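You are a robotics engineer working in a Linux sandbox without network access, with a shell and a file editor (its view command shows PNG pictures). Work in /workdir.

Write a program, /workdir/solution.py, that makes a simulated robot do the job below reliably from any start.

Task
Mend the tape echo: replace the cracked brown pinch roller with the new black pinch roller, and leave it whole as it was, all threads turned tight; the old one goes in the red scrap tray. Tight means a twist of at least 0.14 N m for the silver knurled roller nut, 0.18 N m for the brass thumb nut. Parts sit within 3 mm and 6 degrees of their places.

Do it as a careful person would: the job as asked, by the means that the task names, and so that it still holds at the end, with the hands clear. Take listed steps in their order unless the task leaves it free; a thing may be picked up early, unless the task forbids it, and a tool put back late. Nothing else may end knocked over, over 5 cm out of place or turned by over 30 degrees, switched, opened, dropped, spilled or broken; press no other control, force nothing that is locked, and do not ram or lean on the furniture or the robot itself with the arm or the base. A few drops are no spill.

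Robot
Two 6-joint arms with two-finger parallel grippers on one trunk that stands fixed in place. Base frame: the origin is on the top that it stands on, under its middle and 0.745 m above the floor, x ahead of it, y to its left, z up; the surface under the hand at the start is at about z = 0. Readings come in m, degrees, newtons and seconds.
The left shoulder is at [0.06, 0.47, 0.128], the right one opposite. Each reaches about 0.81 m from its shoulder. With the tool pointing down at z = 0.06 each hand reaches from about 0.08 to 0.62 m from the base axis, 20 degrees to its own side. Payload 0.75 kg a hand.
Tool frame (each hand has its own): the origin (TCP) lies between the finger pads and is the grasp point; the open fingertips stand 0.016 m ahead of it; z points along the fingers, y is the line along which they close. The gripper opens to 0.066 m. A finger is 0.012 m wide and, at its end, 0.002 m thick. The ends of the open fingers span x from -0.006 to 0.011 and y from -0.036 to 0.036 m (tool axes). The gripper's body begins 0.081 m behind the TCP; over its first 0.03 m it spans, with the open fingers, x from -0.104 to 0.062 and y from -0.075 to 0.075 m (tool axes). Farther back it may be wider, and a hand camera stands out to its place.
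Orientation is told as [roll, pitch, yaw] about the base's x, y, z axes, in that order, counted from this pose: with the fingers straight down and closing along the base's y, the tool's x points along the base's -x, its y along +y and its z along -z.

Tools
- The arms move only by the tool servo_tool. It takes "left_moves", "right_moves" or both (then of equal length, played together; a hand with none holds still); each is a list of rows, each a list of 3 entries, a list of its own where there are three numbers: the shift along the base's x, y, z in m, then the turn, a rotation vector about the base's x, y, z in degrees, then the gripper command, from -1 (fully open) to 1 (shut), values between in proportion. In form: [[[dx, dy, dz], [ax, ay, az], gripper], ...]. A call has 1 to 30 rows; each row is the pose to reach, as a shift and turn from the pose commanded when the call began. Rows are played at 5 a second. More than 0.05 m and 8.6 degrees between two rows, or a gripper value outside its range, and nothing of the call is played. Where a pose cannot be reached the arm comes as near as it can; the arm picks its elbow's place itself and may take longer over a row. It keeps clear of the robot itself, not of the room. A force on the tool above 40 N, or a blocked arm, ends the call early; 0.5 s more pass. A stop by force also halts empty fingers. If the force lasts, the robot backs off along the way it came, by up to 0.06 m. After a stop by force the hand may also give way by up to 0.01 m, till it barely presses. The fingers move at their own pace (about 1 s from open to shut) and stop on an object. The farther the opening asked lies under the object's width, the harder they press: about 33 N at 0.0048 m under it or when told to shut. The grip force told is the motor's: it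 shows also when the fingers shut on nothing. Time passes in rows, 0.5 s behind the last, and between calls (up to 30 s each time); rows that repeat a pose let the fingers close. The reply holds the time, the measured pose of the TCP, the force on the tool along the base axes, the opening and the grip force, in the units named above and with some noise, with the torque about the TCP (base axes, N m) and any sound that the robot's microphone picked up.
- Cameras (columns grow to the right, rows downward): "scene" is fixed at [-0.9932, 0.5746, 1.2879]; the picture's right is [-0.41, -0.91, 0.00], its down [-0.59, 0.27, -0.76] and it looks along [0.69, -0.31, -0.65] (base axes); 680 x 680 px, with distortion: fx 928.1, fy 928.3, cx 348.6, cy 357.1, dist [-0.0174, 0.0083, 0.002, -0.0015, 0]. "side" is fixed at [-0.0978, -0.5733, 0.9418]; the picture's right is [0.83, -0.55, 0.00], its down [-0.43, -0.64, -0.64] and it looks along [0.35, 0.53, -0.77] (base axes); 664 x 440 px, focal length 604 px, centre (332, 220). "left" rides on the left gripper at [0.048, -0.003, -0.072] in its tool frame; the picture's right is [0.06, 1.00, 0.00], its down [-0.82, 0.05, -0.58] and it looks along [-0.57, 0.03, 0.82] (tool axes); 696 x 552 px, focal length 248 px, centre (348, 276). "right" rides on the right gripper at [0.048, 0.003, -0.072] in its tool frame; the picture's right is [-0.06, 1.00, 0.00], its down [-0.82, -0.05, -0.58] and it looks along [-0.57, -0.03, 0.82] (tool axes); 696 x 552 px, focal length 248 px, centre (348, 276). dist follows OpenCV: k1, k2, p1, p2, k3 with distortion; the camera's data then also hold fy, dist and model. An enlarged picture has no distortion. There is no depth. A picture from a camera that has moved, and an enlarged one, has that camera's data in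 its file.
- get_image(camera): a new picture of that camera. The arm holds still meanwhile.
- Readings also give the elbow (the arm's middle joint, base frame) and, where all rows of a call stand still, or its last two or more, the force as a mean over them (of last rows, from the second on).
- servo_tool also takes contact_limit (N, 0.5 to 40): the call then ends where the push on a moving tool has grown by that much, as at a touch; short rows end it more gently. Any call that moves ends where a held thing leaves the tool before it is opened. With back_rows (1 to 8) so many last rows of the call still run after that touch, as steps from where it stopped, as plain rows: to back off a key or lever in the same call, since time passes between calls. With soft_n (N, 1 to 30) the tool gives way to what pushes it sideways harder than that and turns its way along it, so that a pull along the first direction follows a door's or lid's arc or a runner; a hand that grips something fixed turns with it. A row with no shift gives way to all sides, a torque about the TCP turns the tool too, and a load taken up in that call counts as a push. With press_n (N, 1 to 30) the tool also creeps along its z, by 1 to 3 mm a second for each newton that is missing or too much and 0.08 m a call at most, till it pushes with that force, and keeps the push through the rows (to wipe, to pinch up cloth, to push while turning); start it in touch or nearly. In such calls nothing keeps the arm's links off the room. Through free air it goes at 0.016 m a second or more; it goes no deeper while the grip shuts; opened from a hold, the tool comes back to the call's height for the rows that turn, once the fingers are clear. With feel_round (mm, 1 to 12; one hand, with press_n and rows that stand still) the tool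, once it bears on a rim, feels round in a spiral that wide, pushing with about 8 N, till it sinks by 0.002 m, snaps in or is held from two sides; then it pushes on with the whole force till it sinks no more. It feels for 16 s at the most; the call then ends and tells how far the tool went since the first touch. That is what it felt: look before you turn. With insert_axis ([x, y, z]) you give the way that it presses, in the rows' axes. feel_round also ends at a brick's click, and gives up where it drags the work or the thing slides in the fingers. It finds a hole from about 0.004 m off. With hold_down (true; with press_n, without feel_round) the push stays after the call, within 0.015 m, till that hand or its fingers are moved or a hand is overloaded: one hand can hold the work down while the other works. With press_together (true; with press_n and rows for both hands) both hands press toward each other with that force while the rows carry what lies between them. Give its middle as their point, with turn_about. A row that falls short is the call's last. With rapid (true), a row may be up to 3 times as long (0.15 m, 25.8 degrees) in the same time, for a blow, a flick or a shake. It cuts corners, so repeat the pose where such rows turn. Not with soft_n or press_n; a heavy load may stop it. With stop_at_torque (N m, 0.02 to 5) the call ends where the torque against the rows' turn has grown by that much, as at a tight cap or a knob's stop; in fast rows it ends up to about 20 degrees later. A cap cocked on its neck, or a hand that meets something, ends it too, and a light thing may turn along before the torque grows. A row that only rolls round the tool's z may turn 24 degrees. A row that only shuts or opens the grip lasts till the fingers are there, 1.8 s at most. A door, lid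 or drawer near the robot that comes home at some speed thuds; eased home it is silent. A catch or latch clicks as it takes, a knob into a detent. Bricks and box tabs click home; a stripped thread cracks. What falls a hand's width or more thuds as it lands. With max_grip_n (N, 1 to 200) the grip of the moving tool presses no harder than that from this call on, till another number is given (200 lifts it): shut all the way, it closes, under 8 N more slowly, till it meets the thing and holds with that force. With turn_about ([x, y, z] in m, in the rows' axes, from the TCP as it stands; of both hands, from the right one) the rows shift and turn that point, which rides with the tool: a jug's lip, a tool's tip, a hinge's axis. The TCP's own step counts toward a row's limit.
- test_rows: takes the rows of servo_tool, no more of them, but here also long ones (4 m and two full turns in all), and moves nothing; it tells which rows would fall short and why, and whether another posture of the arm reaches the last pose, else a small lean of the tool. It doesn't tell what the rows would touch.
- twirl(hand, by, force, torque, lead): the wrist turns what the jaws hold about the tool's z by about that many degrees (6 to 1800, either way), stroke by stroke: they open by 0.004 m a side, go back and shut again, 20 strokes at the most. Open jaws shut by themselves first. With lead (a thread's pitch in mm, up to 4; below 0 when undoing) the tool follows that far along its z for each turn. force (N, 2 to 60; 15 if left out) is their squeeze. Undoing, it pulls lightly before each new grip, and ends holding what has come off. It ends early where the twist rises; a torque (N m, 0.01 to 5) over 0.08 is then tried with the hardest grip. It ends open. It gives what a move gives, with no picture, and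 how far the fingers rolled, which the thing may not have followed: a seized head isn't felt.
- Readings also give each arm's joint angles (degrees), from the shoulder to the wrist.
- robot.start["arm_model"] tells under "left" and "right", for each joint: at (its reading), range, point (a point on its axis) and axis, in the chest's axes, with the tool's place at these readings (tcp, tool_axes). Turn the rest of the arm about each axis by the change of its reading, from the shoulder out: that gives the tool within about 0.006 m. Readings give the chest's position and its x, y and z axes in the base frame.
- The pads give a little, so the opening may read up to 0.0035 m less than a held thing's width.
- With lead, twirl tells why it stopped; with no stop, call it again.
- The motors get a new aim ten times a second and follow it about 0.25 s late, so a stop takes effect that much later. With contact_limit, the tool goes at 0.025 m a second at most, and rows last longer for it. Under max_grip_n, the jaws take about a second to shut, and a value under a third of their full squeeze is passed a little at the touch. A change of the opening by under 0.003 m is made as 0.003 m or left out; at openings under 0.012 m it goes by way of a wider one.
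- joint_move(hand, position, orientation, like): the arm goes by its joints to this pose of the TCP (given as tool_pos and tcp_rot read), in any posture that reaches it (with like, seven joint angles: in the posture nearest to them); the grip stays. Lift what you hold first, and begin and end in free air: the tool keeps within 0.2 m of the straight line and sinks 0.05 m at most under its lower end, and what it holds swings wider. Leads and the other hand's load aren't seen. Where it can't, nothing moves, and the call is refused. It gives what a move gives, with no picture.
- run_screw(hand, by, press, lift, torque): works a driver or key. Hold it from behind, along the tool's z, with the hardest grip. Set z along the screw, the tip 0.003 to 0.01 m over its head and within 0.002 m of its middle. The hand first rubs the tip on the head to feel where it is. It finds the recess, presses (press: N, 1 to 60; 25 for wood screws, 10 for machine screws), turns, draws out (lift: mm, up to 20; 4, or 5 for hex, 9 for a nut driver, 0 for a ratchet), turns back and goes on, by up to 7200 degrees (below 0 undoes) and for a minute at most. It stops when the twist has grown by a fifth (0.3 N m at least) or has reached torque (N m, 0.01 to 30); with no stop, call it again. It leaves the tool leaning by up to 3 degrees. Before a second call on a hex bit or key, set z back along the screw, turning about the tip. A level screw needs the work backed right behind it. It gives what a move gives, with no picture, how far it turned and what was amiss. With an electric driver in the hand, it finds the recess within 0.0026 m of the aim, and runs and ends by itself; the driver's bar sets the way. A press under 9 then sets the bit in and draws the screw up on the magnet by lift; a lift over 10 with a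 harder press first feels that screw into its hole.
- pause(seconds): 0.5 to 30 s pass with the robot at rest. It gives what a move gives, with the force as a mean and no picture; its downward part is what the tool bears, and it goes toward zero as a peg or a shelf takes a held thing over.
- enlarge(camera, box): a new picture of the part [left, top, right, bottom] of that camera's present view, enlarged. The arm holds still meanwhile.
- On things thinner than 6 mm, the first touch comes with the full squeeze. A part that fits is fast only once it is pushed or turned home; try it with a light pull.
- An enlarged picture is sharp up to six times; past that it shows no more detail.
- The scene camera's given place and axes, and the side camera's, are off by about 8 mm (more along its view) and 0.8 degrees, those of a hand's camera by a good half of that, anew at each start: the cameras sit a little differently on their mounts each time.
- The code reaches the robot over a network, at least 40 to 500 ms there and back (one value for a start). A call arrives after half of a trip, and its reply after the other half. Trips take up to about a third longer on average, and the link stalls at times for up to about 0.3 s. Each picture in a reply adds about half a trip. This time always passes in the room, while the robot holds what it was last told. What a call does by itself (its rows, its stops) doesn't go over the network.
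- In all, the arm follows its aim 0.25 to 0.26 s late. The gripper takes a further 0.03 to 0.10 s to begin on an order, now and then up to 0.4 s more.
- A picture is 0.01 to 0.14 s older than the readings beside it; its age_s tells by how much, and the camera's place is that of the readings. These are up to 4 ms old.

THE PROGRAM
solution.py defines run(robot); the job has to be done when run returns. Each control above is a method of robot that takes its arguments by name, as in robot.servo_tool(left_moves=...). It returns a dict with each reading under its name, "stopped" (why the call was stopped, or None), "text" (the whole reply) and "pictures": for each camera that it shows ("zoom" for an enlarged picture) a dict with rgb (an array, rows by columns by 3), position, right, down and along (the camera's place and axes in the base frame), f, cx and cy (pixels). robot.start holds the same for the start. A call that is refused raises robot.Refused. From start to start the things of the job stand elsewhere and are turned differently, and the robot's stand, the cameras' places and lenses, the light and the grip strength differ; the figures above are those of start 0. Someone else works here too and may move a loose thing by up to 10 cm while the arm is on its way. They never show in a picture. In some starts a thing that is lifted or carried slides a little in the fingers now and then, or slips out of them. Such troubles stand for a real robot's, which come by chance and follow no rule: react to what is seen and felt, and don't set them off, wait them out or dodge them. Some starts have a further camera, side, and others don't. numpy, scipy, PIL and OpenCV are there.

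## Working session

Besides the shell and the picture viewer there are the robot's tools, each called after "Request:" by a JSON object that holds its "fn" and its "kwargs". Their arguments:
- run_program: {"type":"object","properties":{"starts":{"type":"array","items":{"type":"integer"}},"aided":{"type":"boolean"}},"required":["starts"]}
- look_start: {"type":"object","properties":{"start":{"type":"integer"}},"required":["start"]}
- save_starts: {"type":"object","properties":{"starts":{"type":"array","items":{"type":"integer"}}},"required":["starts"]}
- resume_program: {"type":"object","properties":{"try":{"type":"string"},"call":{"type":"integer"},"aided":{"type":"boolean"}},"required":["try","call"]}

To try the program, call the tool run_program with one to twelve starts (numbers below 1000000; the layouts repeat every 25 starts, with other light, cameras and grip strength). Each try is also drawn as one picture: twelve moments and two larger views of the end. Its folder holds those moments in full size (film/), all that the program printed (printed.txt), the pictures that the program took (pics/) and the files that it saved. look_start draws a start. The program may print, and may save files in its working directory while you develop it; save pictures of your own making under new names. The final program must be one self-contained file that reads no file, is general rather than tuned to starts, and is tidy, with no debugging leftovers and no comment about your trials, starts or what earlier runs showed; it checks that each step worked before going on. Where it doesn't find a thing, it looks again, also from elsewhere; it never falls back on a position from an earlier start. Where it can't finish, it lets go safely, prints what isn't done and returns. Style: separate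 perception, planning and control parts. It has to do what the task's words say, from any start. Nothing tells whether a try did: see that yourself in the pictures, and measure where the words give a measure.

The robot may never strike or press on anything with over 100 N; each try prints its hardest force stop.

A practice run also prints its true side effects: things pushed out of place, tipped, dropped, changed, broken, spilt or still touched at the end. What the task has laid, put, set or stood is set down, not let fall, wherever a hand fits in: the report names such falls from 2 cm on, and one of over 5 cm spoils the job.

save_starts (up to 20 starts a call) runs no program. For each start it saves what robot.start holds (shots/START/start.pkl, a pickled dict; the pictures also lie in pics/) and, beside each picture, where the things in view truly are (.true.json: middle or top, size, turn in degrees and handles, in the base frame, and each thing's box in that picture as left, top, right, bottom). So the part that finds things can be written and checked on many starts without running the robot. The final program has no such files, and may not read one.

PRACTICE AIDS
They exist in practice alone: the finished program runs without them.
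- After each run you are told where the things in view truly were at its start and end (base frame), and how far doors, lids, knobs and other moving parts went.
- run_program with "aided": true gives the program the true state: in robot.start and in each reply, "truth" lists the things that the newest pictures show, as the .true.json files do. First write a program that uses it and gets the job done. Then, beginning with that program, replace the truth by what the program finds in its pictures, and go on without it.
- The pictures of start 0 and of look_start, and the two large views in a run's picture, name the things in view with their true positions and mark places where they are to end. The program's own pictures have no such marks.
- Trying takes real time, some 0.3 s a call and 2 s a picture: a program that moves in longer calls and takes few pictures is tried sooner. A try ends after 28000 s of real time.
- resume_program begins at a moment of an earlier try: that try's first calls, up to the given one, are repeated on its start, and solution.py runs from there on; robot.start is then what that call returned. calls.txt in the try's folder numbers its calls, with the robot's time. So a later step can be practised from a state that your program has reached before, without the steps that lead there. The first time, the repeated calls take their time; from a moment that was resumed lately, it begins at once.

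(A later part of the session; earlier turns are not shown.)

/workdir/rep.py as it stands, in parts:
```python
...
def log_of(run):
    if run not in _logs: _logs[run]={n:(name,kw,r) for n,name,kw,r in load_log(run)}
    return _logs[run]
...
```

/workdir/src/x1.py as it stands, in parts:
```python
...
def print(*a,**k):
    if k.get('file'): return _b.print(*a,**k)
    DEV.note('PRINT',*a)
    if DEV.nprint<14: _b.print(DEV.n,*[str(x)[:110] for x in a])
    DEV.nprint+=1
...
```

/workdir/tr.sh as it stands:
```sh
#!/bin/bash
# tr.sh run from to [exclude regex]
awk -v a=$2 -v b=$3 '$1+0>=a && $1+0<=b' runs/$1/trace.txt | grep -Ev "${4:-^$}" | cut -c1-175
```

Request:
{"fn": "run_program", "kwargs": {"starts": [0,4,1,2,12,16]}}

```text
start 0: the program ran to its end; ended at 191 s after 105 calls; force stops 1, the hardest at 40 N; side effects: none; picture: runs/023_start0/film.png
truly, at the start (base frame, m): tape echo deck middle [0.181, -0.021, 0.069], turned -105.0 degrees; new black pinch roller middle [0.212, -0.237, 0.017], turned 105.0 degrees; green deck lid middle [0.205, -0.027, 0.109], turned -105.0 degrees; brass thumb nut middle [0.224, 0.047, 0.13], turned -105.0 degrees; brass thumb nut middle [0.185, -0.1, 0.131], turned -105.0 degrees; echo scrap top [0.178, 0.313, 0.004], turned -78.0 degrees; tape echo leaflet middle [0.473, -0.26, 0.133], turned -72.0 degrees; red scrap tray middle [0.178, 0.313, 0.015], turned -78.0 degrees; spare part board middle [0.172, -0.24, 0.009], turned -81.0 degrees
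truly, at the end (base frame, m): tape echo deck middle [0.198, -0.027, 0.069], turned -112.0 degrees; new black pinch roller middle [0.212, -0.237, 0.017], turned 105.0 degrees; green deck lid middle [0.22, -0.036, 0.109], turned -112.0 degrees; brass thumb nut middle [0.248, 0.035, 0.13], turned -129.0 degrees; brass thumb nut middle [0.192, -0.107, 0.13], turned -112.0 degrees; echo scrap top [0.178, 0.313, 0.004], turned -78.0 degrees; red scrap tray middle [0.178, 0.313, 0.015], turned -78.0 degrees; tape echo leaflet middle [0.473, -0.26, 0.133], turned -72.0 degrees; yellow tour t-shirt middle [0.307, 0.636, 0.031], its own corners (two of the hem, then the upper outer ends) [[0.318, 0.604, 0.009], [0.325, 0.63, 0.001], [0.393, 0.694, 0.001], [0.207, 0.609, 0.002]], the middle of its top edge [0.29, 0.679, 0.002], 21% lying open; spare part board middle [0.172, -0.24, 0.009], turned -81.0 degrees
truly, parts that move: red floor lamp switch turns from -7 (shut) to 7 (open) degrees: 7 at the start, 7 to 7 on the way, 7 at the end
55 Setback: stopped in row 7 (left hand): the held thing left the tool; the commanded pose is now the measured on
73 Setback: stopped in row 8 (left hand): the held thing left the tool; the commanded pose is now the measured on
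89 Setback: stopped in row 6 (left hand): the held thing left the tool; the commanded pose is now the measured on
102 Setback: stopped in row 5 (left hand): the force on the tool passed its limit at 40 N (the readings are from a
102 NOT DONE take off the left brass thumb nut

start 4: the program ran to its end; ended at 1503 s after 912 calls; force stops 0; side effects: none; picture: runs/023_start4/film.png
truly, at the start (base frame, m): tape echo deck middle [0.28, -0.169, 0.069], turned -55.0 degrees; new black pinch roller middle [0.196, -0.458, 0.014], turned -8.0 degrees; green deck lid middle [0.3, -0.155, 0.109], turned -55.0 degrees; brass thumb nut middle [0.256, -0.093, 0.13], turned -55.0 degrees; brass thumb nut middle [0.344, -0.217, 0.131], turned -55.0 degrees; echo scrap top [0.228, 0.145, 0.004], turned -77.0 degrees; yellow tour t-shirt middle [0.357, 0.486, 0.031], its own corners (two of the hem, then the upper outer ends) [[0.368, 0.454, 0.009], [0.375, 0.48, 0.001], [0.443, 0.544, 0.001], [0.257, 0.458, 0.002]], the middle of its top edge [0.34, 0.529, 0.002], 21% lying open; tape echo leaflet middle [0.573, -0.382, 0.133], turned -88.0 degrees; spare part board middle [0.224, -0.414, 0.009], turned -103.0 degrees
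truly, at the end (base frame, m): tape echo deck middle [0.28, -0.169, 0.069], turned -55.0 degrees; new black pinch roller middle [0.314, -0.175, 0.081], turned 54.0 degrees; white spacer collar middle [0.314, -0.174, 0.093], turned -62.0 degrees; green deck lid middle [0.301, -0.155, 0.109], turned -55.0 degrees; silver knurled roller nut middle [0.314, -0.175, 0.104], turned 4.0 degrees; brass thumb nut middle [0.257, -0.093, 0.13], turned -2.0 degrees; brass thumb nut middle [0.344, -0.217, 0.131], turned -108.0 degrees; cracked brown pinch roller middle [0.23, 0.141, 0.011], turned -101.0 degrees; echo scrap top [0.228, 0.144, 0.004], turned -77.0 degrees; yellow tour t-shirt middle [0.357, 0.486, 0.031], its own corners (two of the hem, then the upper outer ends) [[0.368, 0.454, 0.009], [0.375, 0.48, 0.001], [0.443, 0.544, 0.001], [0.257, 0.458, 0.002]], the middle of its top edge [0.34, 0.529, 0.002], 21% lying open; spare part board middle [0.224, -0.414, 0.009], turned -103.0 degrees; tape echo leaflet middle [0.573, -0.382, 0.133], turned -88.0 degrees; red scrap tray middle [0.228, 0.144, 0.015], turned -77.0 degrees
383 Setback: the fingers met something at the new roller
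663 Setback: the lid is not in its place
912 done

start 1: the program ran to its end; ended at 1361 s after 840 calls; force stops 0; side effects: none; picture: runs/023_start1/film.png
truly, at the start (base frame, m): tape echo deck middle [0.275, -0.13, 0.069], turned -80.0 degrees; new black pinch roller middle [0.253, -0.448, 0.017], turned -53.0 degrees; green deck lid middle [0.298, -0.126, 0.109], turned -80.0 degrees; brass thumb nut middle [0.285, -0.051, 0.13], turned -80.0 degrees; brass thumb nut middle [0.311, -0.201, 0.131], turned -80.0 degrees; echo scrap top [0.232, 0.162, 0.004], turned -75.0 degrees; red scrap tray middle [0.232, 0.162, 0.015], turned -75.0 degrees; spare part board middle [0.232, -0.421, 0.009], turned -105.0 degrees; tape echo leaflet middle [0.593, -0.345, 0.133], turned -93.0 degrees
truly, at the end (base frame, m): tape echo deck middle [0.275, -0.13, 0.069], turned -80.0 degrees; new black pinch roller middle [0.303, -0.15, 0.081], turned -10.0 degrees; white spacer collar middle [0.303, -0.15, 0.093], turned -14.0 degrees; green deck lid middle [0.297, -0.125, 0.109], turned -80.0 degrees; silver knurled roller nut middle [0.302, -0.149, 0.104], turned -1.0 degrees; brass thumb nut middle [0.225, -0.199, 0.076], turned 128.0 degrees; brass thumb nut middle [0.232, -0.247, 0.076], turned -160.0 degrees; cracked brown pinch roller middle [0.232, 0.158, 0.011], turned -109.0 degrees; echo scrap top [0.233, 0.161, 0.004], turned -75.0 degrees; yellow tour t-shirt middle [0.357, 0.486, 0.031], its own corners (two of the hem, then the upper outer ends) [[0.368, 0.454, 0.009], [0.375, 0.48, 0.001], [0.443, 0.544, 0.001], [0.257, 0.458, 0.002]], the middle of its top edge [0.34, 0.529, 0.002], 21% lying open; spare part board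 middle [0.232, -0.421, 0.009], turned -105.0 degrees; tape echo leaflet middle [0.593, -0.345, 0.133], turned -93.0 degrees; red scrap tray middle [0.233, 0.161, 0.015], turned -75.0 degrees
696 Setback: the right brass thumb nut does not take the thread
720 Setback: the right brass thumb nut does not take the thread
801 Setback: the right brass thumb nut does not take the thread
825 Setback: the right brass thumb nut does not take the thread
825 NOT DONE fit the right brass thumb nut

start 2: the program ran to its end; ended at 1459 s after 828 calls; force stops 2, the hardest at 43 N; side effects: none; picture: runs/023_start2/film.png
truly, at the start (base frame, m): tape echo deck middle [0.206, -0.133, 0.069], turned -54.0 degrees; new black pinch roller middle [0.295, -0.347, 0.012], turned 110.0 degrees; green deck lid middle [0.226, -0.118, 0.109], turned -54.0 degrees; brass thumb nut middle [0.181, -0.057, 0.13], turned -54.0 degrees; brass thumb nut middle [0.271, -0.18, 0.131], turned -54.0 degrees; echo scrap top [0.222, 0.119, 0.004], turned -95.0 degrees; yellow tour t-shirt middle [0.357, 0.486, 0.031], its own corners (two of the hem, then the upper outer ends) [[0.368, 0.454, 0.009], [0.375, 0.48, 0.001], [0.443, 0.544, 0.001], [0.257, 0.458, 0.002]], the middle of its top edge [0.34, 0.529, 0.002], 21% lying open; tape echo leaflet middle [0.512, -0.323, 0.133], turned -83.0 degrees; spare part board middle [0.245, -0.4, 0.009], turned -90.0 degrees
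truly, at the end (base frame, m): tape echo deck middle [0.213, -0.117, 0.069], turned -60.0 degrees; new black pinch roller middle [0.245, -0.126, 0.081], turned 162.0 degrees; white spacer collar middle [0.246, -0.125, 0.093], turned -82.0 degrees; green deck lid middle [0.234, -0.106, 0.109], turned -60.0 degrees; silver knurled roller nut middle [0.246, -0.126, 0.104], turned -90.0 degrees; brass thumb nut middle [0.196, -0.039, 0.136], turned -27.0 degrees; brass thumb nut middle [0.272, -0.171, 0.131], turned -24.0 degrees; cracked brown pinch roller middle [0.219, 0.114, 0.011], turned -86.0 degrees; echo scrap top [0.217, 0.115, 0.004], turned -96.0 degrees; yellow tour t-shirt middle [0.357, 0.486, 0.031], its own corners (two of the hem, then the upper outer ends) [[0.368, 0.454, 0.009], [0.375, 0.48, 0.001], [0.443, 0.544, 0.001], [0.257, 0.458, 0.002]], the middle of its top edge [0.34, 0.529, 0.002], 21% lying open; spare part board middle [0.245, -0.4, 0.009], turned -90.0 degrees; tape echo leaflet middle [0.512, -0.323, 0.133], turned -83.0 degrees; red scrap tray middle [0.217, 0.115, 0.015], turned -96.0 degrees
232 Setback: stopped in row 4 (right hand): the force on the tool passed its limit at 43 N (the readings are from 
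244 Setback: stopped in row 5 (right hand): the force on the tool passed its limit at 43 N (the readings are from 
743 Setback: the left brass thumb nut slipped out of the fingers
764 Setback: stopped in row 7 (right hand): the held thing left the tool; the commanded pose is now the measured o
806 Setback: the left brass thumb nut slipped out of the fingers
825 Setback: stopped in row 7 (right hand): the held thing left the tool; the commanded pose is now the measured o
825 NOT DONE fit the left brass thumb nut

start 12: the program ran to its end; ended at 1369 s after 833 calls; force stops 0; side effects: none; picture: runs/023_start12/film.png
truly, at the start (base frame, m): tape echo deck middle [0.21, -0.06, 0.069], turned -104.0 degrees; new black pinch roller middle [0.228, -0.376, 0.014], turned 113.0 degrees; green deck lid middle [0.234, -0.066, 0.109], turned -104.0 degrees; brass thumb nut middle [0.252, 0.008, 0.13], turned -104.0 degrees; brass thumb nut middle [0.216, -0.139, 0.131], turned -104.0 degrees; echo scrap top [0.277, 0.208, 0.004], turned -67.0 degrees; red scrap tray middle [0.277, 0.208, 0.015], turned -67.0 degrees; spare part board middle [0.26, -0.328, 0.009], turned -65.0 degrees; tape echo leaflet middle [0.528, -0.374, 0.133], turned -78.0 degrees
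truly, at the end (base frame, m): tape echo deck middle [0.21, -0.06, 0.069], turned -104.0 degrees; new black pinch roller middle [0.228, -0.089, 0.081], turned 124.0 degrees; green deck lid middle [0.233, -0.066, 0.109], turned -104.0 degrees; black head cover middle [0.234, -0.066, 0.093], turned -104.0 degrees; brass thumb nut middle [0.252, 0.008, 0.13], turned -48.0 degrees; brass thumb nut middle [0.216, -0.14, 0.131], turned -52.0 degrees; cracked brown pinch roller middle [0.279, 0.207, 0.011], turned -91.0 degrees; echo scrap top [0.278, 0.207, 0.004], turned -67.0 degrees; yellow tour t-shirt middle [0.356, 0.536, 0.031], its own corners (two of the hem, then the upper outer ends) [[0.368, 0.504, 0.009], [0.375, 0.53, 0.001], [0.443, 0.594, 0.001], [0.257, 0.509, 0.002]], the middle of its top edge [0.34, 0.58, 0.002], 21% lying open; tape echo leaflet middle [0.528, -0.374, 0.133], turned -78.0 degrees; spare part board middle [0.26, -0.328, 0.009], turned -65.0 degrees; red scrap tray middle [0.278, 0.207, 0.015], turned -67.0 degrees
570 Setback: the head cover is not in its place
833 done

start 16: the program ran to its end; ended at 1421 s after 797 calls; force stops 0; side effects: none; picture: runs/023_start16/film.png
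truly, at the start (base frame, m): tape echo deck middle [0.209, -0.078, 0.069], turned -110.0 degrees; new black pinch roller middle [0.293, -0.279, 0.015], turned 43.0 degrees; green deck lid middle [0.232, -0.086, 0.109], turned -110.0 degrees; brass thumb nut middle [0.257, -0.015, 0.13], turned -110.0 degrees; brass thumb nut middle [0.206, -0.158, 0.131], turned -110.0 degrees; echo scrap top [0.194, 0.219, 0.004], turned -70.0 degrees; spare part board middle [0.245, -0.3, 0.009], turned -90.0 degrees; red scrap tray middle [0.194, 0.219, 0.015], turned -70.0 degrees; tape echo leaflet middle [0.546, -0.34, 0.133], turned -96.0 degrees
truly, at the end (base frame, m): tape echo deck middle [0.209, -0.078, 0.069], turned -110.0 degrees; new black pinch roller middle [0.223, -0.11, 0.081], turned 91.0 degrees; white spacer collar middle [0.223, -0.109, 0.093], turned -109.0 degrees; green deck lid middle [0.232, -0.085, 0.109], turned -110.0 degrees; silver knurled roller nut middle [0.223, -0.109, 0.104], turned -108.0 degrees; black head cover middle [0.232, -0.087, 0.093], turned -110.0 degrees; brass thumb nut middle [0.257, -0.015, 0.13], turned -69.0 degrees; brass thumb nut middle [0.206, -0.158, 0.131], turned -38.0 degrees; cracked brown pinch roller middle [0.194, 0.22, 0.011], turned 146.0 degrees; echo scrap top [0.194, 0.218, 0.004], turned -70.0 degrees; yellow tour t-shirt middle [0.357, 0.586, 0.031], its own corners (two of the hem, then the upper outer ends) [[0.368, 0.554, 0.009], [0.375, 0.58, 0.001], [0.443, 0.644, 0.001], [0.257, 0.558, 0.002]], the middle of its top edge [0.34, 0.629, 0.002], 21% lying open; spare part board middle [0.245, -0.3, 0.009], turned -90.0 degrees; tape echo leaflet middle [0.546, -0.34, 0.133], turned -96.0 degrees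; red scrap tray middle [0.194, 0.218, 0.015], turned -70.0 degrees
370 Setback: the new roller is not where it was
797 done
```

```bash
cd /workdir && grep -E "calibrate|find_mount" runs/023_start0/trace.txt | cut -c1-150; ./tr.sh 023_start0 41 60 'see_load' | cut -c1-165
```

```text
3 3s  find_mount [4.1 -5.7 -2.7 0.3 0.4 0.1]
6 7s  find_mount [5.4 1.1 -6.5 0.3 -0.0 -0.0]
18 36s  calibrate [-0.2 0.2 -0.2 2.5 3.6 -0.3] [4.9 1.2 -6.5 0.3 -0.0 -0.0] (190.2 -22.3 0.2 y-14 l0.3)
37 78s  calibrate [-0.1 -0.2 0.4 -0.6 -0.4 -3.5] [3.7 -5.8 -2.7 0.3 0.4 0.1] (206.8 -25.6 0.4 y-15 l0.1)
41 90s  travel 1 (87.8 152.4 301.1 y15 l19.3) miss 2.4
43 90s  grip r (210.4 -386.6 303.5 y14 l0.4) F[0, 0, -1] Mz0.02 w66.0 g0
43 90s  CHECKPOINT 3
43 90s  ===== 3 take off the left brass thumb nut
43 90s  >unscrew left brass thumb nut
43 90s   >reach_for left brass thumb nut
44 94s    travel 1 (0.0 76.0 193.0 y90 l0.0) miss 1.2
45 94s    fit_in deck [1.5 -0.1 -0.1 -0.5 0.9 -1.1] m51 s0.42 d0.7
45 94s    fit_in deck [16.5 16.0 22.5 -3.3 4.7 0.8] m80 s0.83 d0.6
45 94s    fit_in left brass thumb nut [0.8 0.9 -1.2 -0.5 1.7 0.0] m67 s0.93 d0.6
45 94s    _note left brass thumb nut (0.8 76.9 125.0 y0 l0.0)
46 97s    settle 1 [0.7 0.6 -0.9 0.1 0.2 -0.1]
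47 97s    fit_in deck [1.1 1.4 -1.2 -1.4 0.7 -0.7] m88 s1.00 d0.4
47 97s    fit_in left brass thumb nut [-1.2 -0.9 -0.0 1.2 0.6 0.0] m75 s0.90 d0.4
47 97s    _note left brass thumb nut (-0.4 76.1 125.0 y0 l0.0)
48 99s    settle 1 [-0.1 0.4 0.6 0.0 0.1 0.2]
50 102s    advance 2 of 13.4 left 0.1 l (-1.0 76.7 143.1 y90 l0.2) F[0, 2, -2] Mz0.03 w40.0 g0
51 104s    nudge [0.6 -0.5 -0.3 -0.2 -0.1 0.1] l (-1.0 76.6 143.3 y90 l0.2) F[1, 1, -2] Mz-0.04 w40.0 g0
52 105s    nudge [0.0 -0.9 -0.5 -0.2 0.2 0.2] l (-0.4 76.9 143.5 y90 l0.3) F[1, -1, 0] Mz-0.04 w40.0 g0
53 107s    nudge [0.2 -0.0 -0.5 0.0 0.1 -0.1] l (-0.6 76.1 143.5 y90 l0.1) F[0, -2, 1] Mz-0.03 w40.0 g0
53 107s    settle 3 [0.2 -0.0 -0.5 0.0 0.1 -0.1]
54 108s   grip l (-0.1 76.5 143.7 y90 l0.1) F[1, 2, 0] Mz-0.01 w25.7 g33
55 110s   <servo_tool> STOP stopped in row 7 (left hand): the held thing left the tool; the commanded pose is now the measured one 
55 110s  PRINT Setback: stopped in row 7 (left hand): the held thing left the tool; the commanded pose is now the measured one
56 111s  grip l (-14.9 74.9 146.1 y-55 l1.7) F[-4, -3, 3] Mz-0.04 w13.3 g0
57 113s  >unscrew left brass thumb nut
57 113s   >reach_for left brass thumb nut
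60 121s    travel 3 (-0.4 76.1 193.0 y100 l0.0) miss 1.5
```

```bash
cd /workdir && ./tr.sh 023_start2 222 256 'see_load|nudge' | cut -c1-150
```

```text
222 429s   <servo_tool>  heard: pop
223 432s   travel 2 (-183.5 -47.5 62.5 y90 l0.5) miss 1.4
224 432s   fit_in head cover [0.4 0.4 -0.0 -0.9 -0.2 0.0] m46 s0.77 d0.1
225 434s   settle 1 [-0.5 -0.2 -0.5 -0.2 -0.1 0.2]
226 434s   fit_in head cover [-0.0 -0.0 -0.0 0.0 -0.1 0.0] m46 s0.77 d0.1
226 434s   line_up 5 load (-183.3 -48.5 12.5 y-0 l0.2)
232 444s   <servo_tool> STOP stopped in row 4 (right hand): the force on the tool passed its limit at 43 N (the readings are from after the stop); the
232 444s  PRINT Setback: stopped in row 4 (right hand): the force on the tool passed its limit at 43 N (the readings are from after the stop); the com
233 446s  <servo_tool>  stops so far: 1, the hardest at 43 N
233 446s  >put (-183.8 -48.7 0.0 y-0 l0.0)
234 447s   <joint_move>  stops so far: 1, the hardest at 43 N
235 449s   <servo_tool>  stops so far: 1, the hardest at 43 N
235 449s   travel 2 (-183.9 -47.8 62.5 y90 l0.5) miss 0.5
236 449s   fit_in head cover [-0.0 0.2 -0.0 -1.1 0.1 -0.1] m44 s0.73 d0.1
237 451s   <servo_tool>  stops so far: 1, the hardest at 43 N
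237 451s   settle 1 [-0.4 -0.1 -0.2 0.2 -0.2 -0.1]
238 451s   fit_in head cover [-0.0 -0.0 -0.0 0.0 0.0 0.0] m46 s0.77 d0.1
238 451s   line_up 5 load (-183.4 -48.6 12.1 y0 l0.2)
239 453s   <servo_tool>  stops so far: 1, the hardest at 43 N
240 454s   <servo_tool>  stops so far: 1, the hardest at 43 N
241 456s   <servo_tool>  stops so far: 1, the hardest at 43 N
242 458s   <servo_tool>  stops so far: 1, the hardest at 43 N
243 459s   <servo_tool>  stops so far: 1, the hardest at 43 N
244 461s   <servo_tool> STOP stopped in row 5 (right hand): the force on the tool passed its limit at 43 N (the readings are from after the stop); the
244 461s  PRINT Setback: stopped in row 5 (right hand): the force on the tool passed its limit at 43 N (the readings are from after the stop); the com
245 462s  <servo_tool>  stops so far: 2, the hardest at 43 N
245 462s  >put (-183.8 -48.7 0.0 y-0 l0.0)
246 464s   <joint_move>  stops so far: 2, the hardest at 43 N
247 465s   <servo_tool>  stops so far: 2, the hardest at 43 N
247 465s   travel 2 (-183.9 -48.0 62.6 y90 l1.4) miss 1.4
248 465s   fit_in head cover [-0.2 0.1 -0.2 -0.2 0.3 -0.0] m60 s1.00 d0.1
249 467s   <servo_tool>  stops so far: 2, the hardest at 43 N
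249 467s   settle 1 [0.0 -0.4 -0.8 -0.2 0.0 -0.2]
250 467s   fit_in head cover [-0.0 -0.0 -0.1 0.0 -0.1 0.0] m60 s1.00 d0.1
250 467s   line_up 5 load (-183.8 -48.4 12.7 y0 l0.3)
251 469s   <servo_tool>  stops so far: 2, the hardest at 43 N
252 471s   <servo_tool>  stops so far: 2, the hardest at 43 N
253 472s   <servo_tool>  stops so far: 2, the hardest at 43 N
254 474s   <servo_tool>  stops so far: 2, the hardest at 43 N
255 476s   <servo_tool>  stops so far: 2, the hardest at 43 N
255 476s   advance 5 of 20.7 left 5.9 r (-181.9 -46.1 40.8 y90 l2.5) F[-1, -8, 32] Mz0.01 w46.7 g32
255 476s   lower_to -8.0: load (-181.6 -46.2 -2.1 y0 l1.0)
256 477s   <servo_tool>  stops so far: 2, the hardest at 43 N
256 477s   grip r (-181.6 -46.0 38.1 y90 l2.5) F[1, 1, 3] Mz-0.04 w60.8 g0
```

```bash
cd /workdir && cat > t59.py <<'E'
from rep import *
run,side,a,b=sys.argv[1],sys.argv[2],int(sys.argv[3]),int(sys.argv[4])
L=log_of('runs/'+run)
for n in range(a,b+1):
    name,kw,r=L[n]
    if side+'_tool_pos' in r and name!='get_image':
        rows=kw.get(side+'_moves'); print(n,name[:5],len(rows) if rows else '',np.round(np.array(r[side+'_tool_pos'])*1e3,1),r[side+'_tcp_rot'],'F',r[side+'_ft_force'],np.delete(r[side+'_joint angles'],2),'w',r[side+'_gripper_width'],(r['stopped'] or '')[:50])
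        if len(sys.argv)>5: print(r['text'][:700])
E
python t59.py 023_start2 right 226 232;python t59.py 023_start2 right 250 256; python t59.py 023_start0 left 54 56;  python t59.py 023_start0 left 72 73; python t59.py 023_start0 left 88 89; python t59.py 023_start0 left 101 102; python t59.py 023_start0 left 55 55 v
```

```text
227 servo 5 [ 100.1 -259.6   53.3] [-0.1, -2.1, 128.2] F [-0.9, 1.2, -1.6] [ 77.8 -17.1 143.8   2.   51.9 -51.7] w 0.0467 
228 servo 5 [ 100.5 -259.2   49.3] [-0.2, -2.2, 128.2] F [-1.4, -1.6, -0.8] [ 77.8 -16.5 144.2   2.   50.8 -51.7] w 0.0467 
229 servo 5 [ 100.3 -259.8   45. ] [-0.2, -2.2, 128.2] F [1.0, 0.3, -1.3] [ 77.8 -15.9 144.7   2.   49.7 -51.7] w 0.0467 
230 servo 5 [  99.7 -259.2   43.7] [-0.4, -2.3, 128.1] F [-1.3, -3.2, 3.9] [ 77.9 -15.7 144.9   2.   49.  -51.5] w 0.0467 
231 servo 5 [ 100.  -259.    43.6] [-0.3, -2.5, 128.2] F [-0.3, -5.2, 18.4] [ 77.7 -15.7 145.    2.3  48.9 -52. ] w 0.0467 
232 servo 5 [  99.9 -258.9   43.6] [-0.5, -2.4, 128.1] F [-1.4, -2.6, 7.8] [ 77.9 -15.7 145.    1.9  48.8 -51.5] w 0.0467 stopped in row 4 (right hand): the force on the to
251 servo 4 [  99.8 -260.1   53.2] [-0.7, -3.4, 128.8] F [0.3, 1.8, -0.7] [ 77.2 -18.1 144.7   2.8  50.8 -53.3] w 0.0467 
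252 servo 5 [ 100.1 -259.9   48.6] [-0.7, -3.4, 128.7] F [1.4, 2.0, -0.3] [ 77.2 -17.3 145.1   2.8  49.5 -53.3] w 0.0467 
253 servo 5 [ 100.2 -260.6   44.2] [-0.8, -3.3, 128.7] F [0.4, -0.7, 0.4] [ 77.2 -16.7 145.7   2.8  48.3 -53.3] w 0.0467 
254 servo 5 [ 100.3 -258.9   43.3] [-1.1, -3.6, 128.6] F [-0.5, -6.0, 14.4] [ 77.2 -16.5 145.8   2.8  47.7 -53.3] w 0.0467 
255 servo 5 [ 100.4 -258.1   43.1] [-1.2, -3.9, 128.7] F [-0.6, -7.9, 32.4] [ 77.1 -16.5 145.9   3.1  47.4 -53.6] w 0.0467 
256 servo 1 [ 100.6 -257.8   40.4] [-1.2, -3.9, 128.6] F [0.7, 0.9, 2.9] [ 77.1 -16.  146.1   3.1  46.5 -53.6] w 0.0608 
54 servo 1 [223.4  46.9 144.3] [1.2, -0.2, 78.8] F [0.8, 1.9, 0.1] [ 68.5  20.2  78.4   0.9  82.2 147.2] w 0.0257 
55 servo 14 [215.7  51.4 146.7] [-1.3, 2.3, -65.6] F [0.8, -1.6, 0.5] [69.  19.8 78.6  1.4 83.9  3.1] w 0.0 stopped in row 7 (left hand): the held thing left 
56 servo 1 [208.7  49.2 146.9] [-2.0, 2.3, -66.2] F [-4.5, -2.7, 2.8] [69.6 19.8 78.6  2.1 83.9  3.2] w 0.0133 
72 servo 1 [231.3  43.2 143.8] [1.3, -0.3, 86.3] F [1.4, -3.3, 0.6] [ 67.7  21.5  76.5   1.1  82.8 153.8] w 0.0268 
73 servo 14 [230.1  49.8 145.1] [-0.4, 2.4, -51.0] F [0.6, -2.2, 1.9] [67.5 21.1 76.9  1.1 84.2 16.4] w 0.0 stopped in row 8 (left hand): the held thing left 
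88 servo 1 [241.9  34.9 143. ] [1.0, 0.2, 83.2] F [1.9, -5.5, 4.2] [ 66.9  23.7  73.3   1.   83.4 149.9] w 0.0263 
89 servo 14 [228.4  34.8 144.3] [-0.3, 2.8, -19.6] F [-0.6, -0.5, 0.8] [67.9 23.4 73.4  2.3 84.8 48. ] w 0.0 stopped in row 6 (left hand): the held thing left 
101 servo 1 [247.1  33.8 143.4] [1.5, -0.2, 81.7] F [2.5, -2.5, -0.1] [ 66.3  24.7  71.5   1.2  84.6 147.8] w 0.0263 
102 servo 14 [231.3  27.8 144. ] [1.3, 2.5, 30.3] F [-7.5, 7.0, 4.4] [67.7 24.6 71.7  2.8 84.7 97.6] w 0.0023 stopped in row 5 (left hand): the force on the too
55 servo 14 [215.7  51.4 146.7] [-1.3, 2.3, -65.6] F [0.8, -1.6, 0.5] [69.  19.8 78.6  1.4 83.9  3.1] w 0.0 stopped in row 7 (left hand): the held thing left 
clock: 110.2
left_tool_pos: [0.2157, 0.0514, 0.1467]
left_tcp_rot: [-1.3, 2.3, -65.6]
left_ft_force: [0.8, -1.6, 0.5]
left_moment: [0.11, 0.04, -0.04]
left_gripper_width: 0.0
left_grasp_force: 25.9
left_joint angles: [69.0, 19.8, 0.0, 78.6, 1.4, 83.9, 3.1]
left_elbow: [0.117, 0.3229, 0.39]
right_tool_pos: [0.312, -0.4569, 0.3022]
right_tcp_rot: [-1.8, -4.3, -0.9]
right_ft_force: [-0.6, -0.1, -0.2]
right_moment: [0.04, 0.03, -0.01]
right_gripper_width: 0.066
right_grasp_force: 0.0
right_joint angles: [4.7, -21.2, 0.0, 97.3, -2.2, 99.9, 5.1]
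right_elbow: [0.007, -0.474, 0.429]
left joints allow a turn about the tool's z of: [170.0, -170.0]
chest position: [0.0001, -0.0, 0.1279]
chest axes: [[1
```

View /workdir/runs/023_start0/film.png

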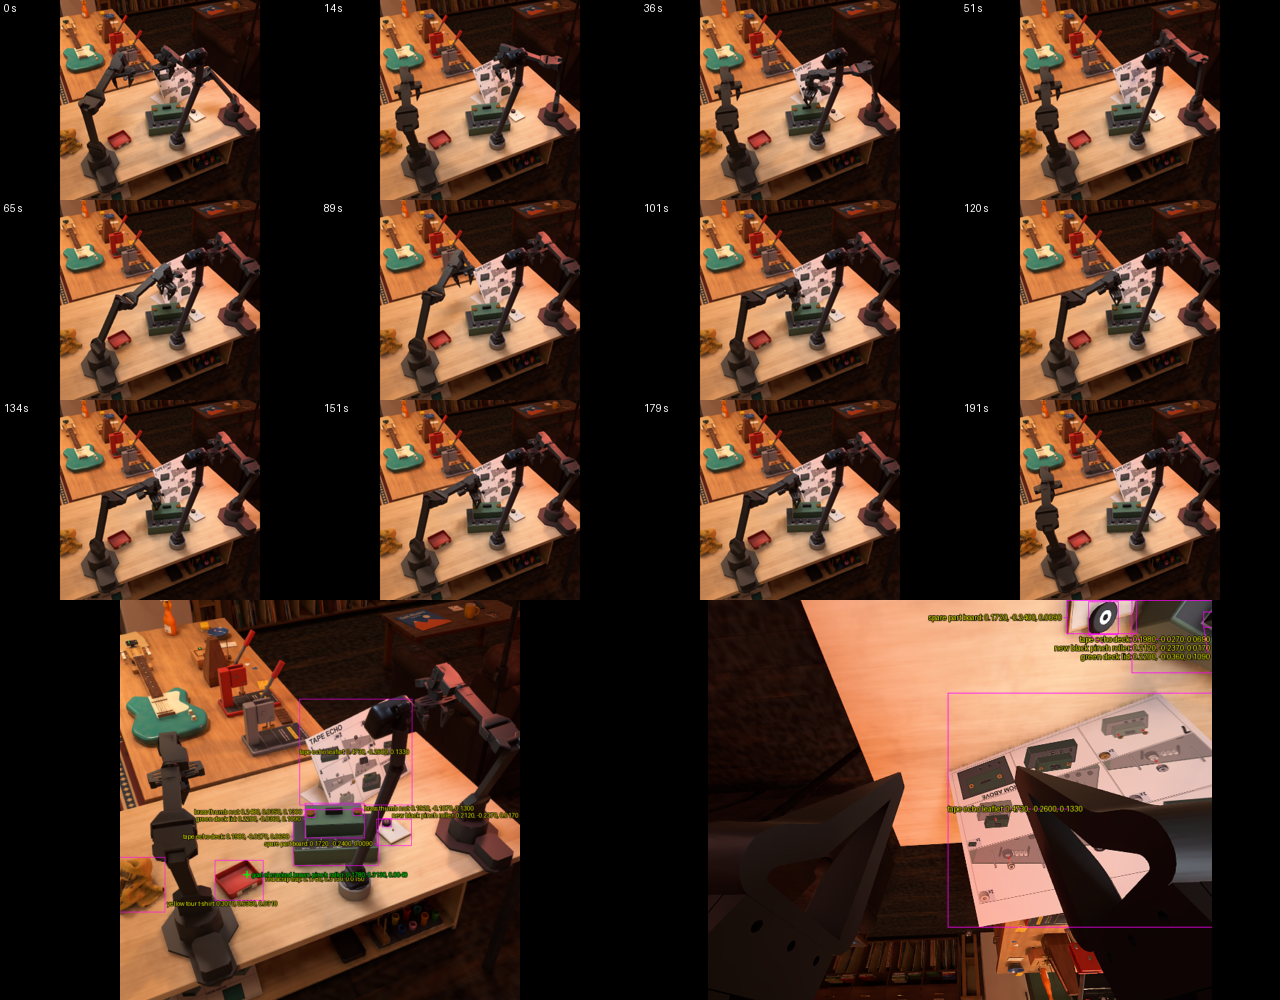

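```bash
cd /workdir && for s in 1 2 4 12 16; do echo "== $s"; awk '/===== 1[256]/{p=1} /===== 13/{p=0} p' runs/023_start$s/trace.txt | grep -E "sight_pin|line_up|lower_to|comes_away|PRINT|see_load|advance" | awk '/see_load/{h=$5" "$6" "$7" "$9;next} /advance/{match($0,/F\[[^]]*\]/);f=substr($0,RSTART,RLENGTH);next} /line_up/{printf "\n%s held %s from %s %s",$1,h,$6,$7;next} /lower_to/{printf " -> %s %s %s %s %s",$6,$7,$8,$10,f;next} /comes_away/{printf " away:%s",$4;next} /sight_pin/{printf "\n  pin %s %s",$4,$5;next} {printf " SETBACK"}'; echo; done | cut -c1-190
```

```text
== 1

  pin (0.0 -24.0
505 held (-0.7 0.2 18.1 l0.0) from (0.1 -24.4 -> (-0.1 -24.6 104.4 l0.7) F[0, 0, 0] -> (-0.1 -24.6 104.4 l0.7) F[0, 0, 0] away:False
  pin (-0.3 -78.6
686 held (0.4 0.2 18.4 l0.0) from (-0.5 -78.5 -> (-0.2 -78.7 133.2 l1.2) F[-1, -1, -2] -> (-0.5 -78.4 132.1 l1.3) F[-2, 2, -1] away:True SETBACK
  pin (-1.3 -78.6
714 held (0.3 0.2 18.6 l0.0) from (-1.2 -78.7 -> (-1.1 -78.8 131.8 l1.7) F[2, 3, 0] -> (-1.1 -78.8 131.8 l1.7) F[2, 3, 0] away:True SETBACK
  pin (0.5 -78.3
739 held (0.2 0.2 18.7 l0.0) from (0.7 -78.2 -> (0.4 -77.3 136.3 l1.0) F[-1, 2, 8]
762 held (0.2 0.1 18.8 l0.0) from (0.7 -78.3 -> (0.0 -77.9 136.1 l1.4) F[-2, -2, 4]
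781 held (0.1 0.1 18.9 l0.0) from (1.6 -78.3 -> (2.3 -77.6 137.0 l0.5) F[2, 1, 7]
793 held (0.1 0.0 18.9 l0.0) from (-0.7 -78.2 -> (-0.1 -77.9 132.9 l1.1) F[0, -1, -1] -> (-0.4 -78.0 130.9 l1.4) F[-1, 0, -1] away:True SETBACK
  pin (0.5 -78.3
817 held (0.7 0.1 18.9 l0.0) from (0.8 -78.4 -> (0.2 -78.2 131.9 l2.0) F[1, 2, -2] -> (0.2 -78.2 131.9 l2.0) F[1, 2, -2] away:True SETBACK SETBACK
832 held (-0.3 0.1 18.8 l0.0) from (-85.4 -108.9 -> (-84.9 -107.8 70.6 l0.3) F[0, 0, -2]
== 2

  pin (0.0 -24.0
499 held (-0.6 0.1 17.9 l0.0) from (-0.0 -24.0 -> (0.1 -23.8 104.9 l0.3) F[-1, 0, -2] -> (0.1 -23.8 104.9 l0.3) F[-1, 0, -2] away:False
  pin (0.1 -78.5
647 held (0.4 0.3 18.2 l0.0) from (-0.0 -78.5 -> (-0.6 -78.8 132.9 l1.1) F[0, 0, 1] -> (-0.6 -78.8 132.9 l1.1) F[0, -1, -1] away:False
  pin (-1.5 74.2
726 held (0.1 0.5 17.7 l0.0) from (-1.3 73.9 -> (-1.1 74.2 135.0 l0.9) F[1, 2, 6] -> (-1.1 74.2 135.0 l0.9) F[-1, -3, 0] SETBACK SETBACK away:True
  pin (-1.5 74.2
799 held (-0.2 0.2 18.8 l0.0) from (-1.4 74.4 -> (-1.2 74.6 134.0 l0.9) F[0, -1, -1] -> (-1.1 74.5 134.0 l0.9) F[1, -1, 1] SETBACK SETBACK SETBACK
== 4

  pin (0.0 -24.0
541 held (-0.7 -0.0 17.7 l0.0) from (-0.1 -24.3 -> (-0.0 -24.1 104.7 l0.9) F[1, 0, -1] -> (-0.0 -24.1 104.7 l0.9) F[1, 0, -1] away:False
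  pin (0.0 -76.0
725 held (-1.3 0.1 17.8 l0.0) from (-0.0 -76.3 -> (0.3 -75.7 136.9 l0.4) F[0, -1, 1]
741 held (-0.9 -0.0 17.6 l0.0) from (0.3 -76.2 -> (1.7 -76.7 136.0 l0.6) F[3, 1, 9]
749 held (-1.3 -0.1 17.6 l0.0) from (1.3 -75.7 -> (1.8 -75.9 136.1 l0.5) F[-3, -2, -1]
766 held (-1.3 -0.1 17.6 l0.0) from (-1.2 -75.8 -> (-1.0 -75.4 131.8 l1.4) F[2, 1, 1] -> (-1.0 -75.4 131.8 l1.4) F[2, 1, 1] away:False
  pin (-0.6 77.8
853 held (0.5 0.1 18.0 l0.0) from (-0.6 77.5 -> (-0.2 77.6 132.6 l1.9) F[2, 3, 3] -> (-0.2 77.6 132.6 l1.9) F[0, 0, 0] away:False SETBACK
== 12

  pin (0.0 -24.0
489 held (0.3 0.0 17.7 l0.0) from (0.2 -23.8 -> (0.1 -24.1 104.6 l0.9) F[-1, 0, -3] -> (0.1 -24.1 104.6 l0.9) F[-1, 0, -3] away:False
  pin (-1.0 -76.6
659 held (-0.5 0.1 17.7 l0.0) from (-0.8 -76.5 -> (-0.6 -76.5 133.0 l1.2) F[0, 0, -1] -> (-0.3 -76.1 131.9 l1.3) F[0, -2, -5] away:False
  pin (-0.8 75.5
750 held (-0.6 -0.1 18.3 l0.0) from (-1.8 74.3 -> (-1.5 74.0 138.7 l1.6) F[-1, -2, -1]
774 held (-0.2 -0.1 18.4 l0.0) from (-0.7 75.6 -> (-1.2 75.7 137.8 l1.1) F[0, 0, 0]
784 held (-0.2 -0.1 18.5 l0.0) from (0.3 75.6 -> (-0.4 75.9 133.2 l0.6) F[-1, -1, -3] -> (-0.4 76.3 131.8 l0.6) F[2, 5, 1] away:False SETBACK
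== 16

  pin (0.0 -24.5
492 held (0.2 -0.0 18.6 l0.0) from (0.1 -24.6 -> (-0.3 -23.8 104.4 l0.3) F[0, 3, -5] -> (-0.3 -23.8 104.4 l0.3) F[0, 3, -5] away:False
  pin (0.9 -75.1
660 held (-0.4 0.5 18.6 l0.0) from (0.9 -75.2 -> (0.8 -74.8 132.0 l1.2) F[1, 2, -1] -> (0.8 -74.8 132.0 l1.2) F[1, 2, -1] away:False
  pin (0.5 77.3
741 held (0.6 0.7 17.6 l0.0) from (0.5 76.9 -> (0.6 77.0 132.1 l0.7) F[1, 3, 1] -> (0.6 76.5 131.5 l0.8) F[1, 2, 1] away:False SETBACK
```

```bash
cd /workdir && ./tr.sh 023_start2 726 768 'see_load|fit_in|stops so far: 2, the hardest at 43 N$' | cut -c1-140 | grep -v nudge; python t59.py 023_start2 right 727 744 | cut -c1-140
```

```text
726 1292s   line_up 9 load (-1.3 73.9 140.2 y-166 l0.8)
730 1299s   advance 4 of 7.7 left 2.5 r (-1.3 74.9 152.7 y-165 l0.9) F[1, 2, 6] Mz0.01 w25.9 g33
730 1299s   lower_to 132.5: load (-1.1 74.2 135.0 y-165 l0.9)
732 1302s   advance 2 of 3.6 left 3.6 r (-1.3 74.9 152.7 y-165 l0.9) F[-1, -3, 0] Mz-0.01 w25.9 g33
732 1302s   lower_to 131.4: load (-1.1 74.2 135.0 y-165 l0.9)
734 1305s   travel 2 (-1.8 74.6 165.7 y-165 l0.0) miss 3.3
740 1313s   settle 5 [1.5 0.3 5.5 0.5 -0.8 -0.1]
743 1316s  PRINT Setback: the left brass thumb nut slipped out of the fingers
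744 1317s  grip r (0.5 73.7 174.3 y-165 l1.3) F[0, 2, 0] Mz0.00 w14.0 g0
745 1319s  >search left brass thumb nut
748 1327s   travel 3 (29.5 90.5 224.4 y38 l8.5) miss 2.4
750 1327s   _note left brass thumb nut (-2.0 74.3 129.6 y-0 l0.0)
750 1327s  >unscrew left brass thumb nut
750 1327s   >reach_for left brass thumb nut
752 1336s    travel 2 (-2.0 74.3 197.6 y-110 l0.0) miss 1.7
753 1336s    _note left brass thumb nut (-1.3 74.9 131.5 y-0 l0.0)
758 1344s    settle 5 [-0.5 -0.1 0.4 -0.2 -0.0 0.1]
759 1344s    _note left brass thumb nut (-1.7 75.1 133.0 y-0 l0.0)
761 1348s    advance 2 of 14.2 left -0.3 r (-1.3 75.7 150.8 y-110 l0.5) F[2, 4, 1] Mz0.04 w40.0 g0
762 1350s    settle 1 [-0.1 0.0 0.2 -0.0 0.2 0.0]
763 1351s   grip r (-2.0 76.4 150.9 y-110 l0.4) F[0, 1, 2] Mz-0.01 w27.0 g19
764 1353s  PRINT Setback: stopped in row 7 (right hand): the held thing left the tool; the commanded pose is now the measured one
765 1354s  grip r (-10.8 77.4 153.2 y10 l1.1) F[0, 0, 0] Mz0.02 w14.0 g0
766 1356s  >unscrew left brass thumb nut
766 1356s   >reach_for left brass thumb nut
768 1363s    travel 2 (-1.7 75.1 201.0 y-110 l0.0) miss 1.0
727 servo 4 [177.2 -51.5 152.7] [-0.4, -1.1, -126.8] F [-1.1, 1.1, -1.3] [  74.    16.3   82.7    0.7   81.9 -159.3] w 0.0259 
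728 servo 4 [177.2 -51.1 151.3] [-0.3, -1.3, -126.8] F [0.3, 0.0, -1.6] [  74.    16.5   82.7    0.8   81.9 -159.3] w 0.0259 
729 servo 4 [177.2 -51.1 151.2] [-0.4, -1.3, -126.8] F [0.7, 3.3, 1.8] [  74.    16.5   82.7    0.8   81.9 -159.4] w 0.0259 
730 servo 4 [177.2 -51.1 151.2] [-0.4, -1.3, -126.7] F [1.2, 1.7, 5.7] [  74.    16.5   82.7    0.8   81.9 -159.4] w 0.0259 
731 servo 4 [177.2 -51.1 151.2] [-0.4, -1.3, -126.7] F [1.1, 1.5, 3.8] [  74.    16.5   82.7    0.8   81.9 -159.5] w 0.0259 
732 servo 4 [177.2 -51.1 151.2] [-0.4, -1.3, -126.7] F [-0.9, -3.2, 0.3] [  74.    16.5   82.7    0.8   81.9 -159.5] w 0.0259 
733 servo 4 [174.9 -52.4 157.3] [-0.3, -2.1, -126.5] F [-1.1, -2.1, -7.8] [  74.1   16.6   81.5    1.1   83.8 -159.5] w 0.0257 
734 servo 4 [175.1 -52.4 157.4] [-0.8, -2.2, -126.1] F [-1.1, 1.2, 1.2] [  73.9   16.5   81.5    1.5   83.8 -160.2] w 0.0257 
736 servo 4 [175.3 -52.5 157.6] [-1.3, -2.2, -126.1] F [-0.6, 2.2, -3.6] [  73.7   16.4   81.7    2.    83.5 -160.5] w 0.0257 
737 servo 4 [175.3 -52.4 157.6] [-1.3, -2.1, -126.1] F [-2.4, 0.1, -3.9] [  73.7   16.3   81.7    1.9   83.5 -160.5] w 0.0257 
738 servo 4 [175.4 -52.4 157.8] [-1.3, -2.1, -126.0] F [-2.7, -4.6, -12.4] [  73.7   16.3   81.7    1.9   83.4 -160.6] w 0.0257 
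739 servo 4 [175.3 -52.2 157.7] [-1.3, -2.1, -126.0] F [-1.1, -2.2, -12.3] [  73.7   16.3   81.7    1.9   83.4 -160.6] w 0.0257 
740 servo 4 [175.4 -52.2 158. ] [-1.3, -2.1, -126.0] F [-2.0, 0.6, -7.7] [  73.7   16.3   81.6    1.9   83.5 -160.6] w 0.0257 
742 servo 4 [175.4 -52.2 158.1] [-1.3, -2.0, -126.0] F [-1.1, 0.6, -7.5] [  73.7   16.3   81.7    1.9   83.5 -160.6] w 0.0257 
743 servo 4 [178.7 -50.6 171.8] [-1.8, -0.2, -126.1] F [0.5, 2.1, -0.6] [  73.4   15.1   80.7    1.8   83.7 -160.8] w 0.0 stopped in row 4 (
744 servo 1 [178.9 -50.3 172.1] [-1.8, -0.1, -126.1] F [0.4, 1.8, 0.4] [  73.4   15.1   80.7    1.7   83.6 -160.8] w 0.014 
```

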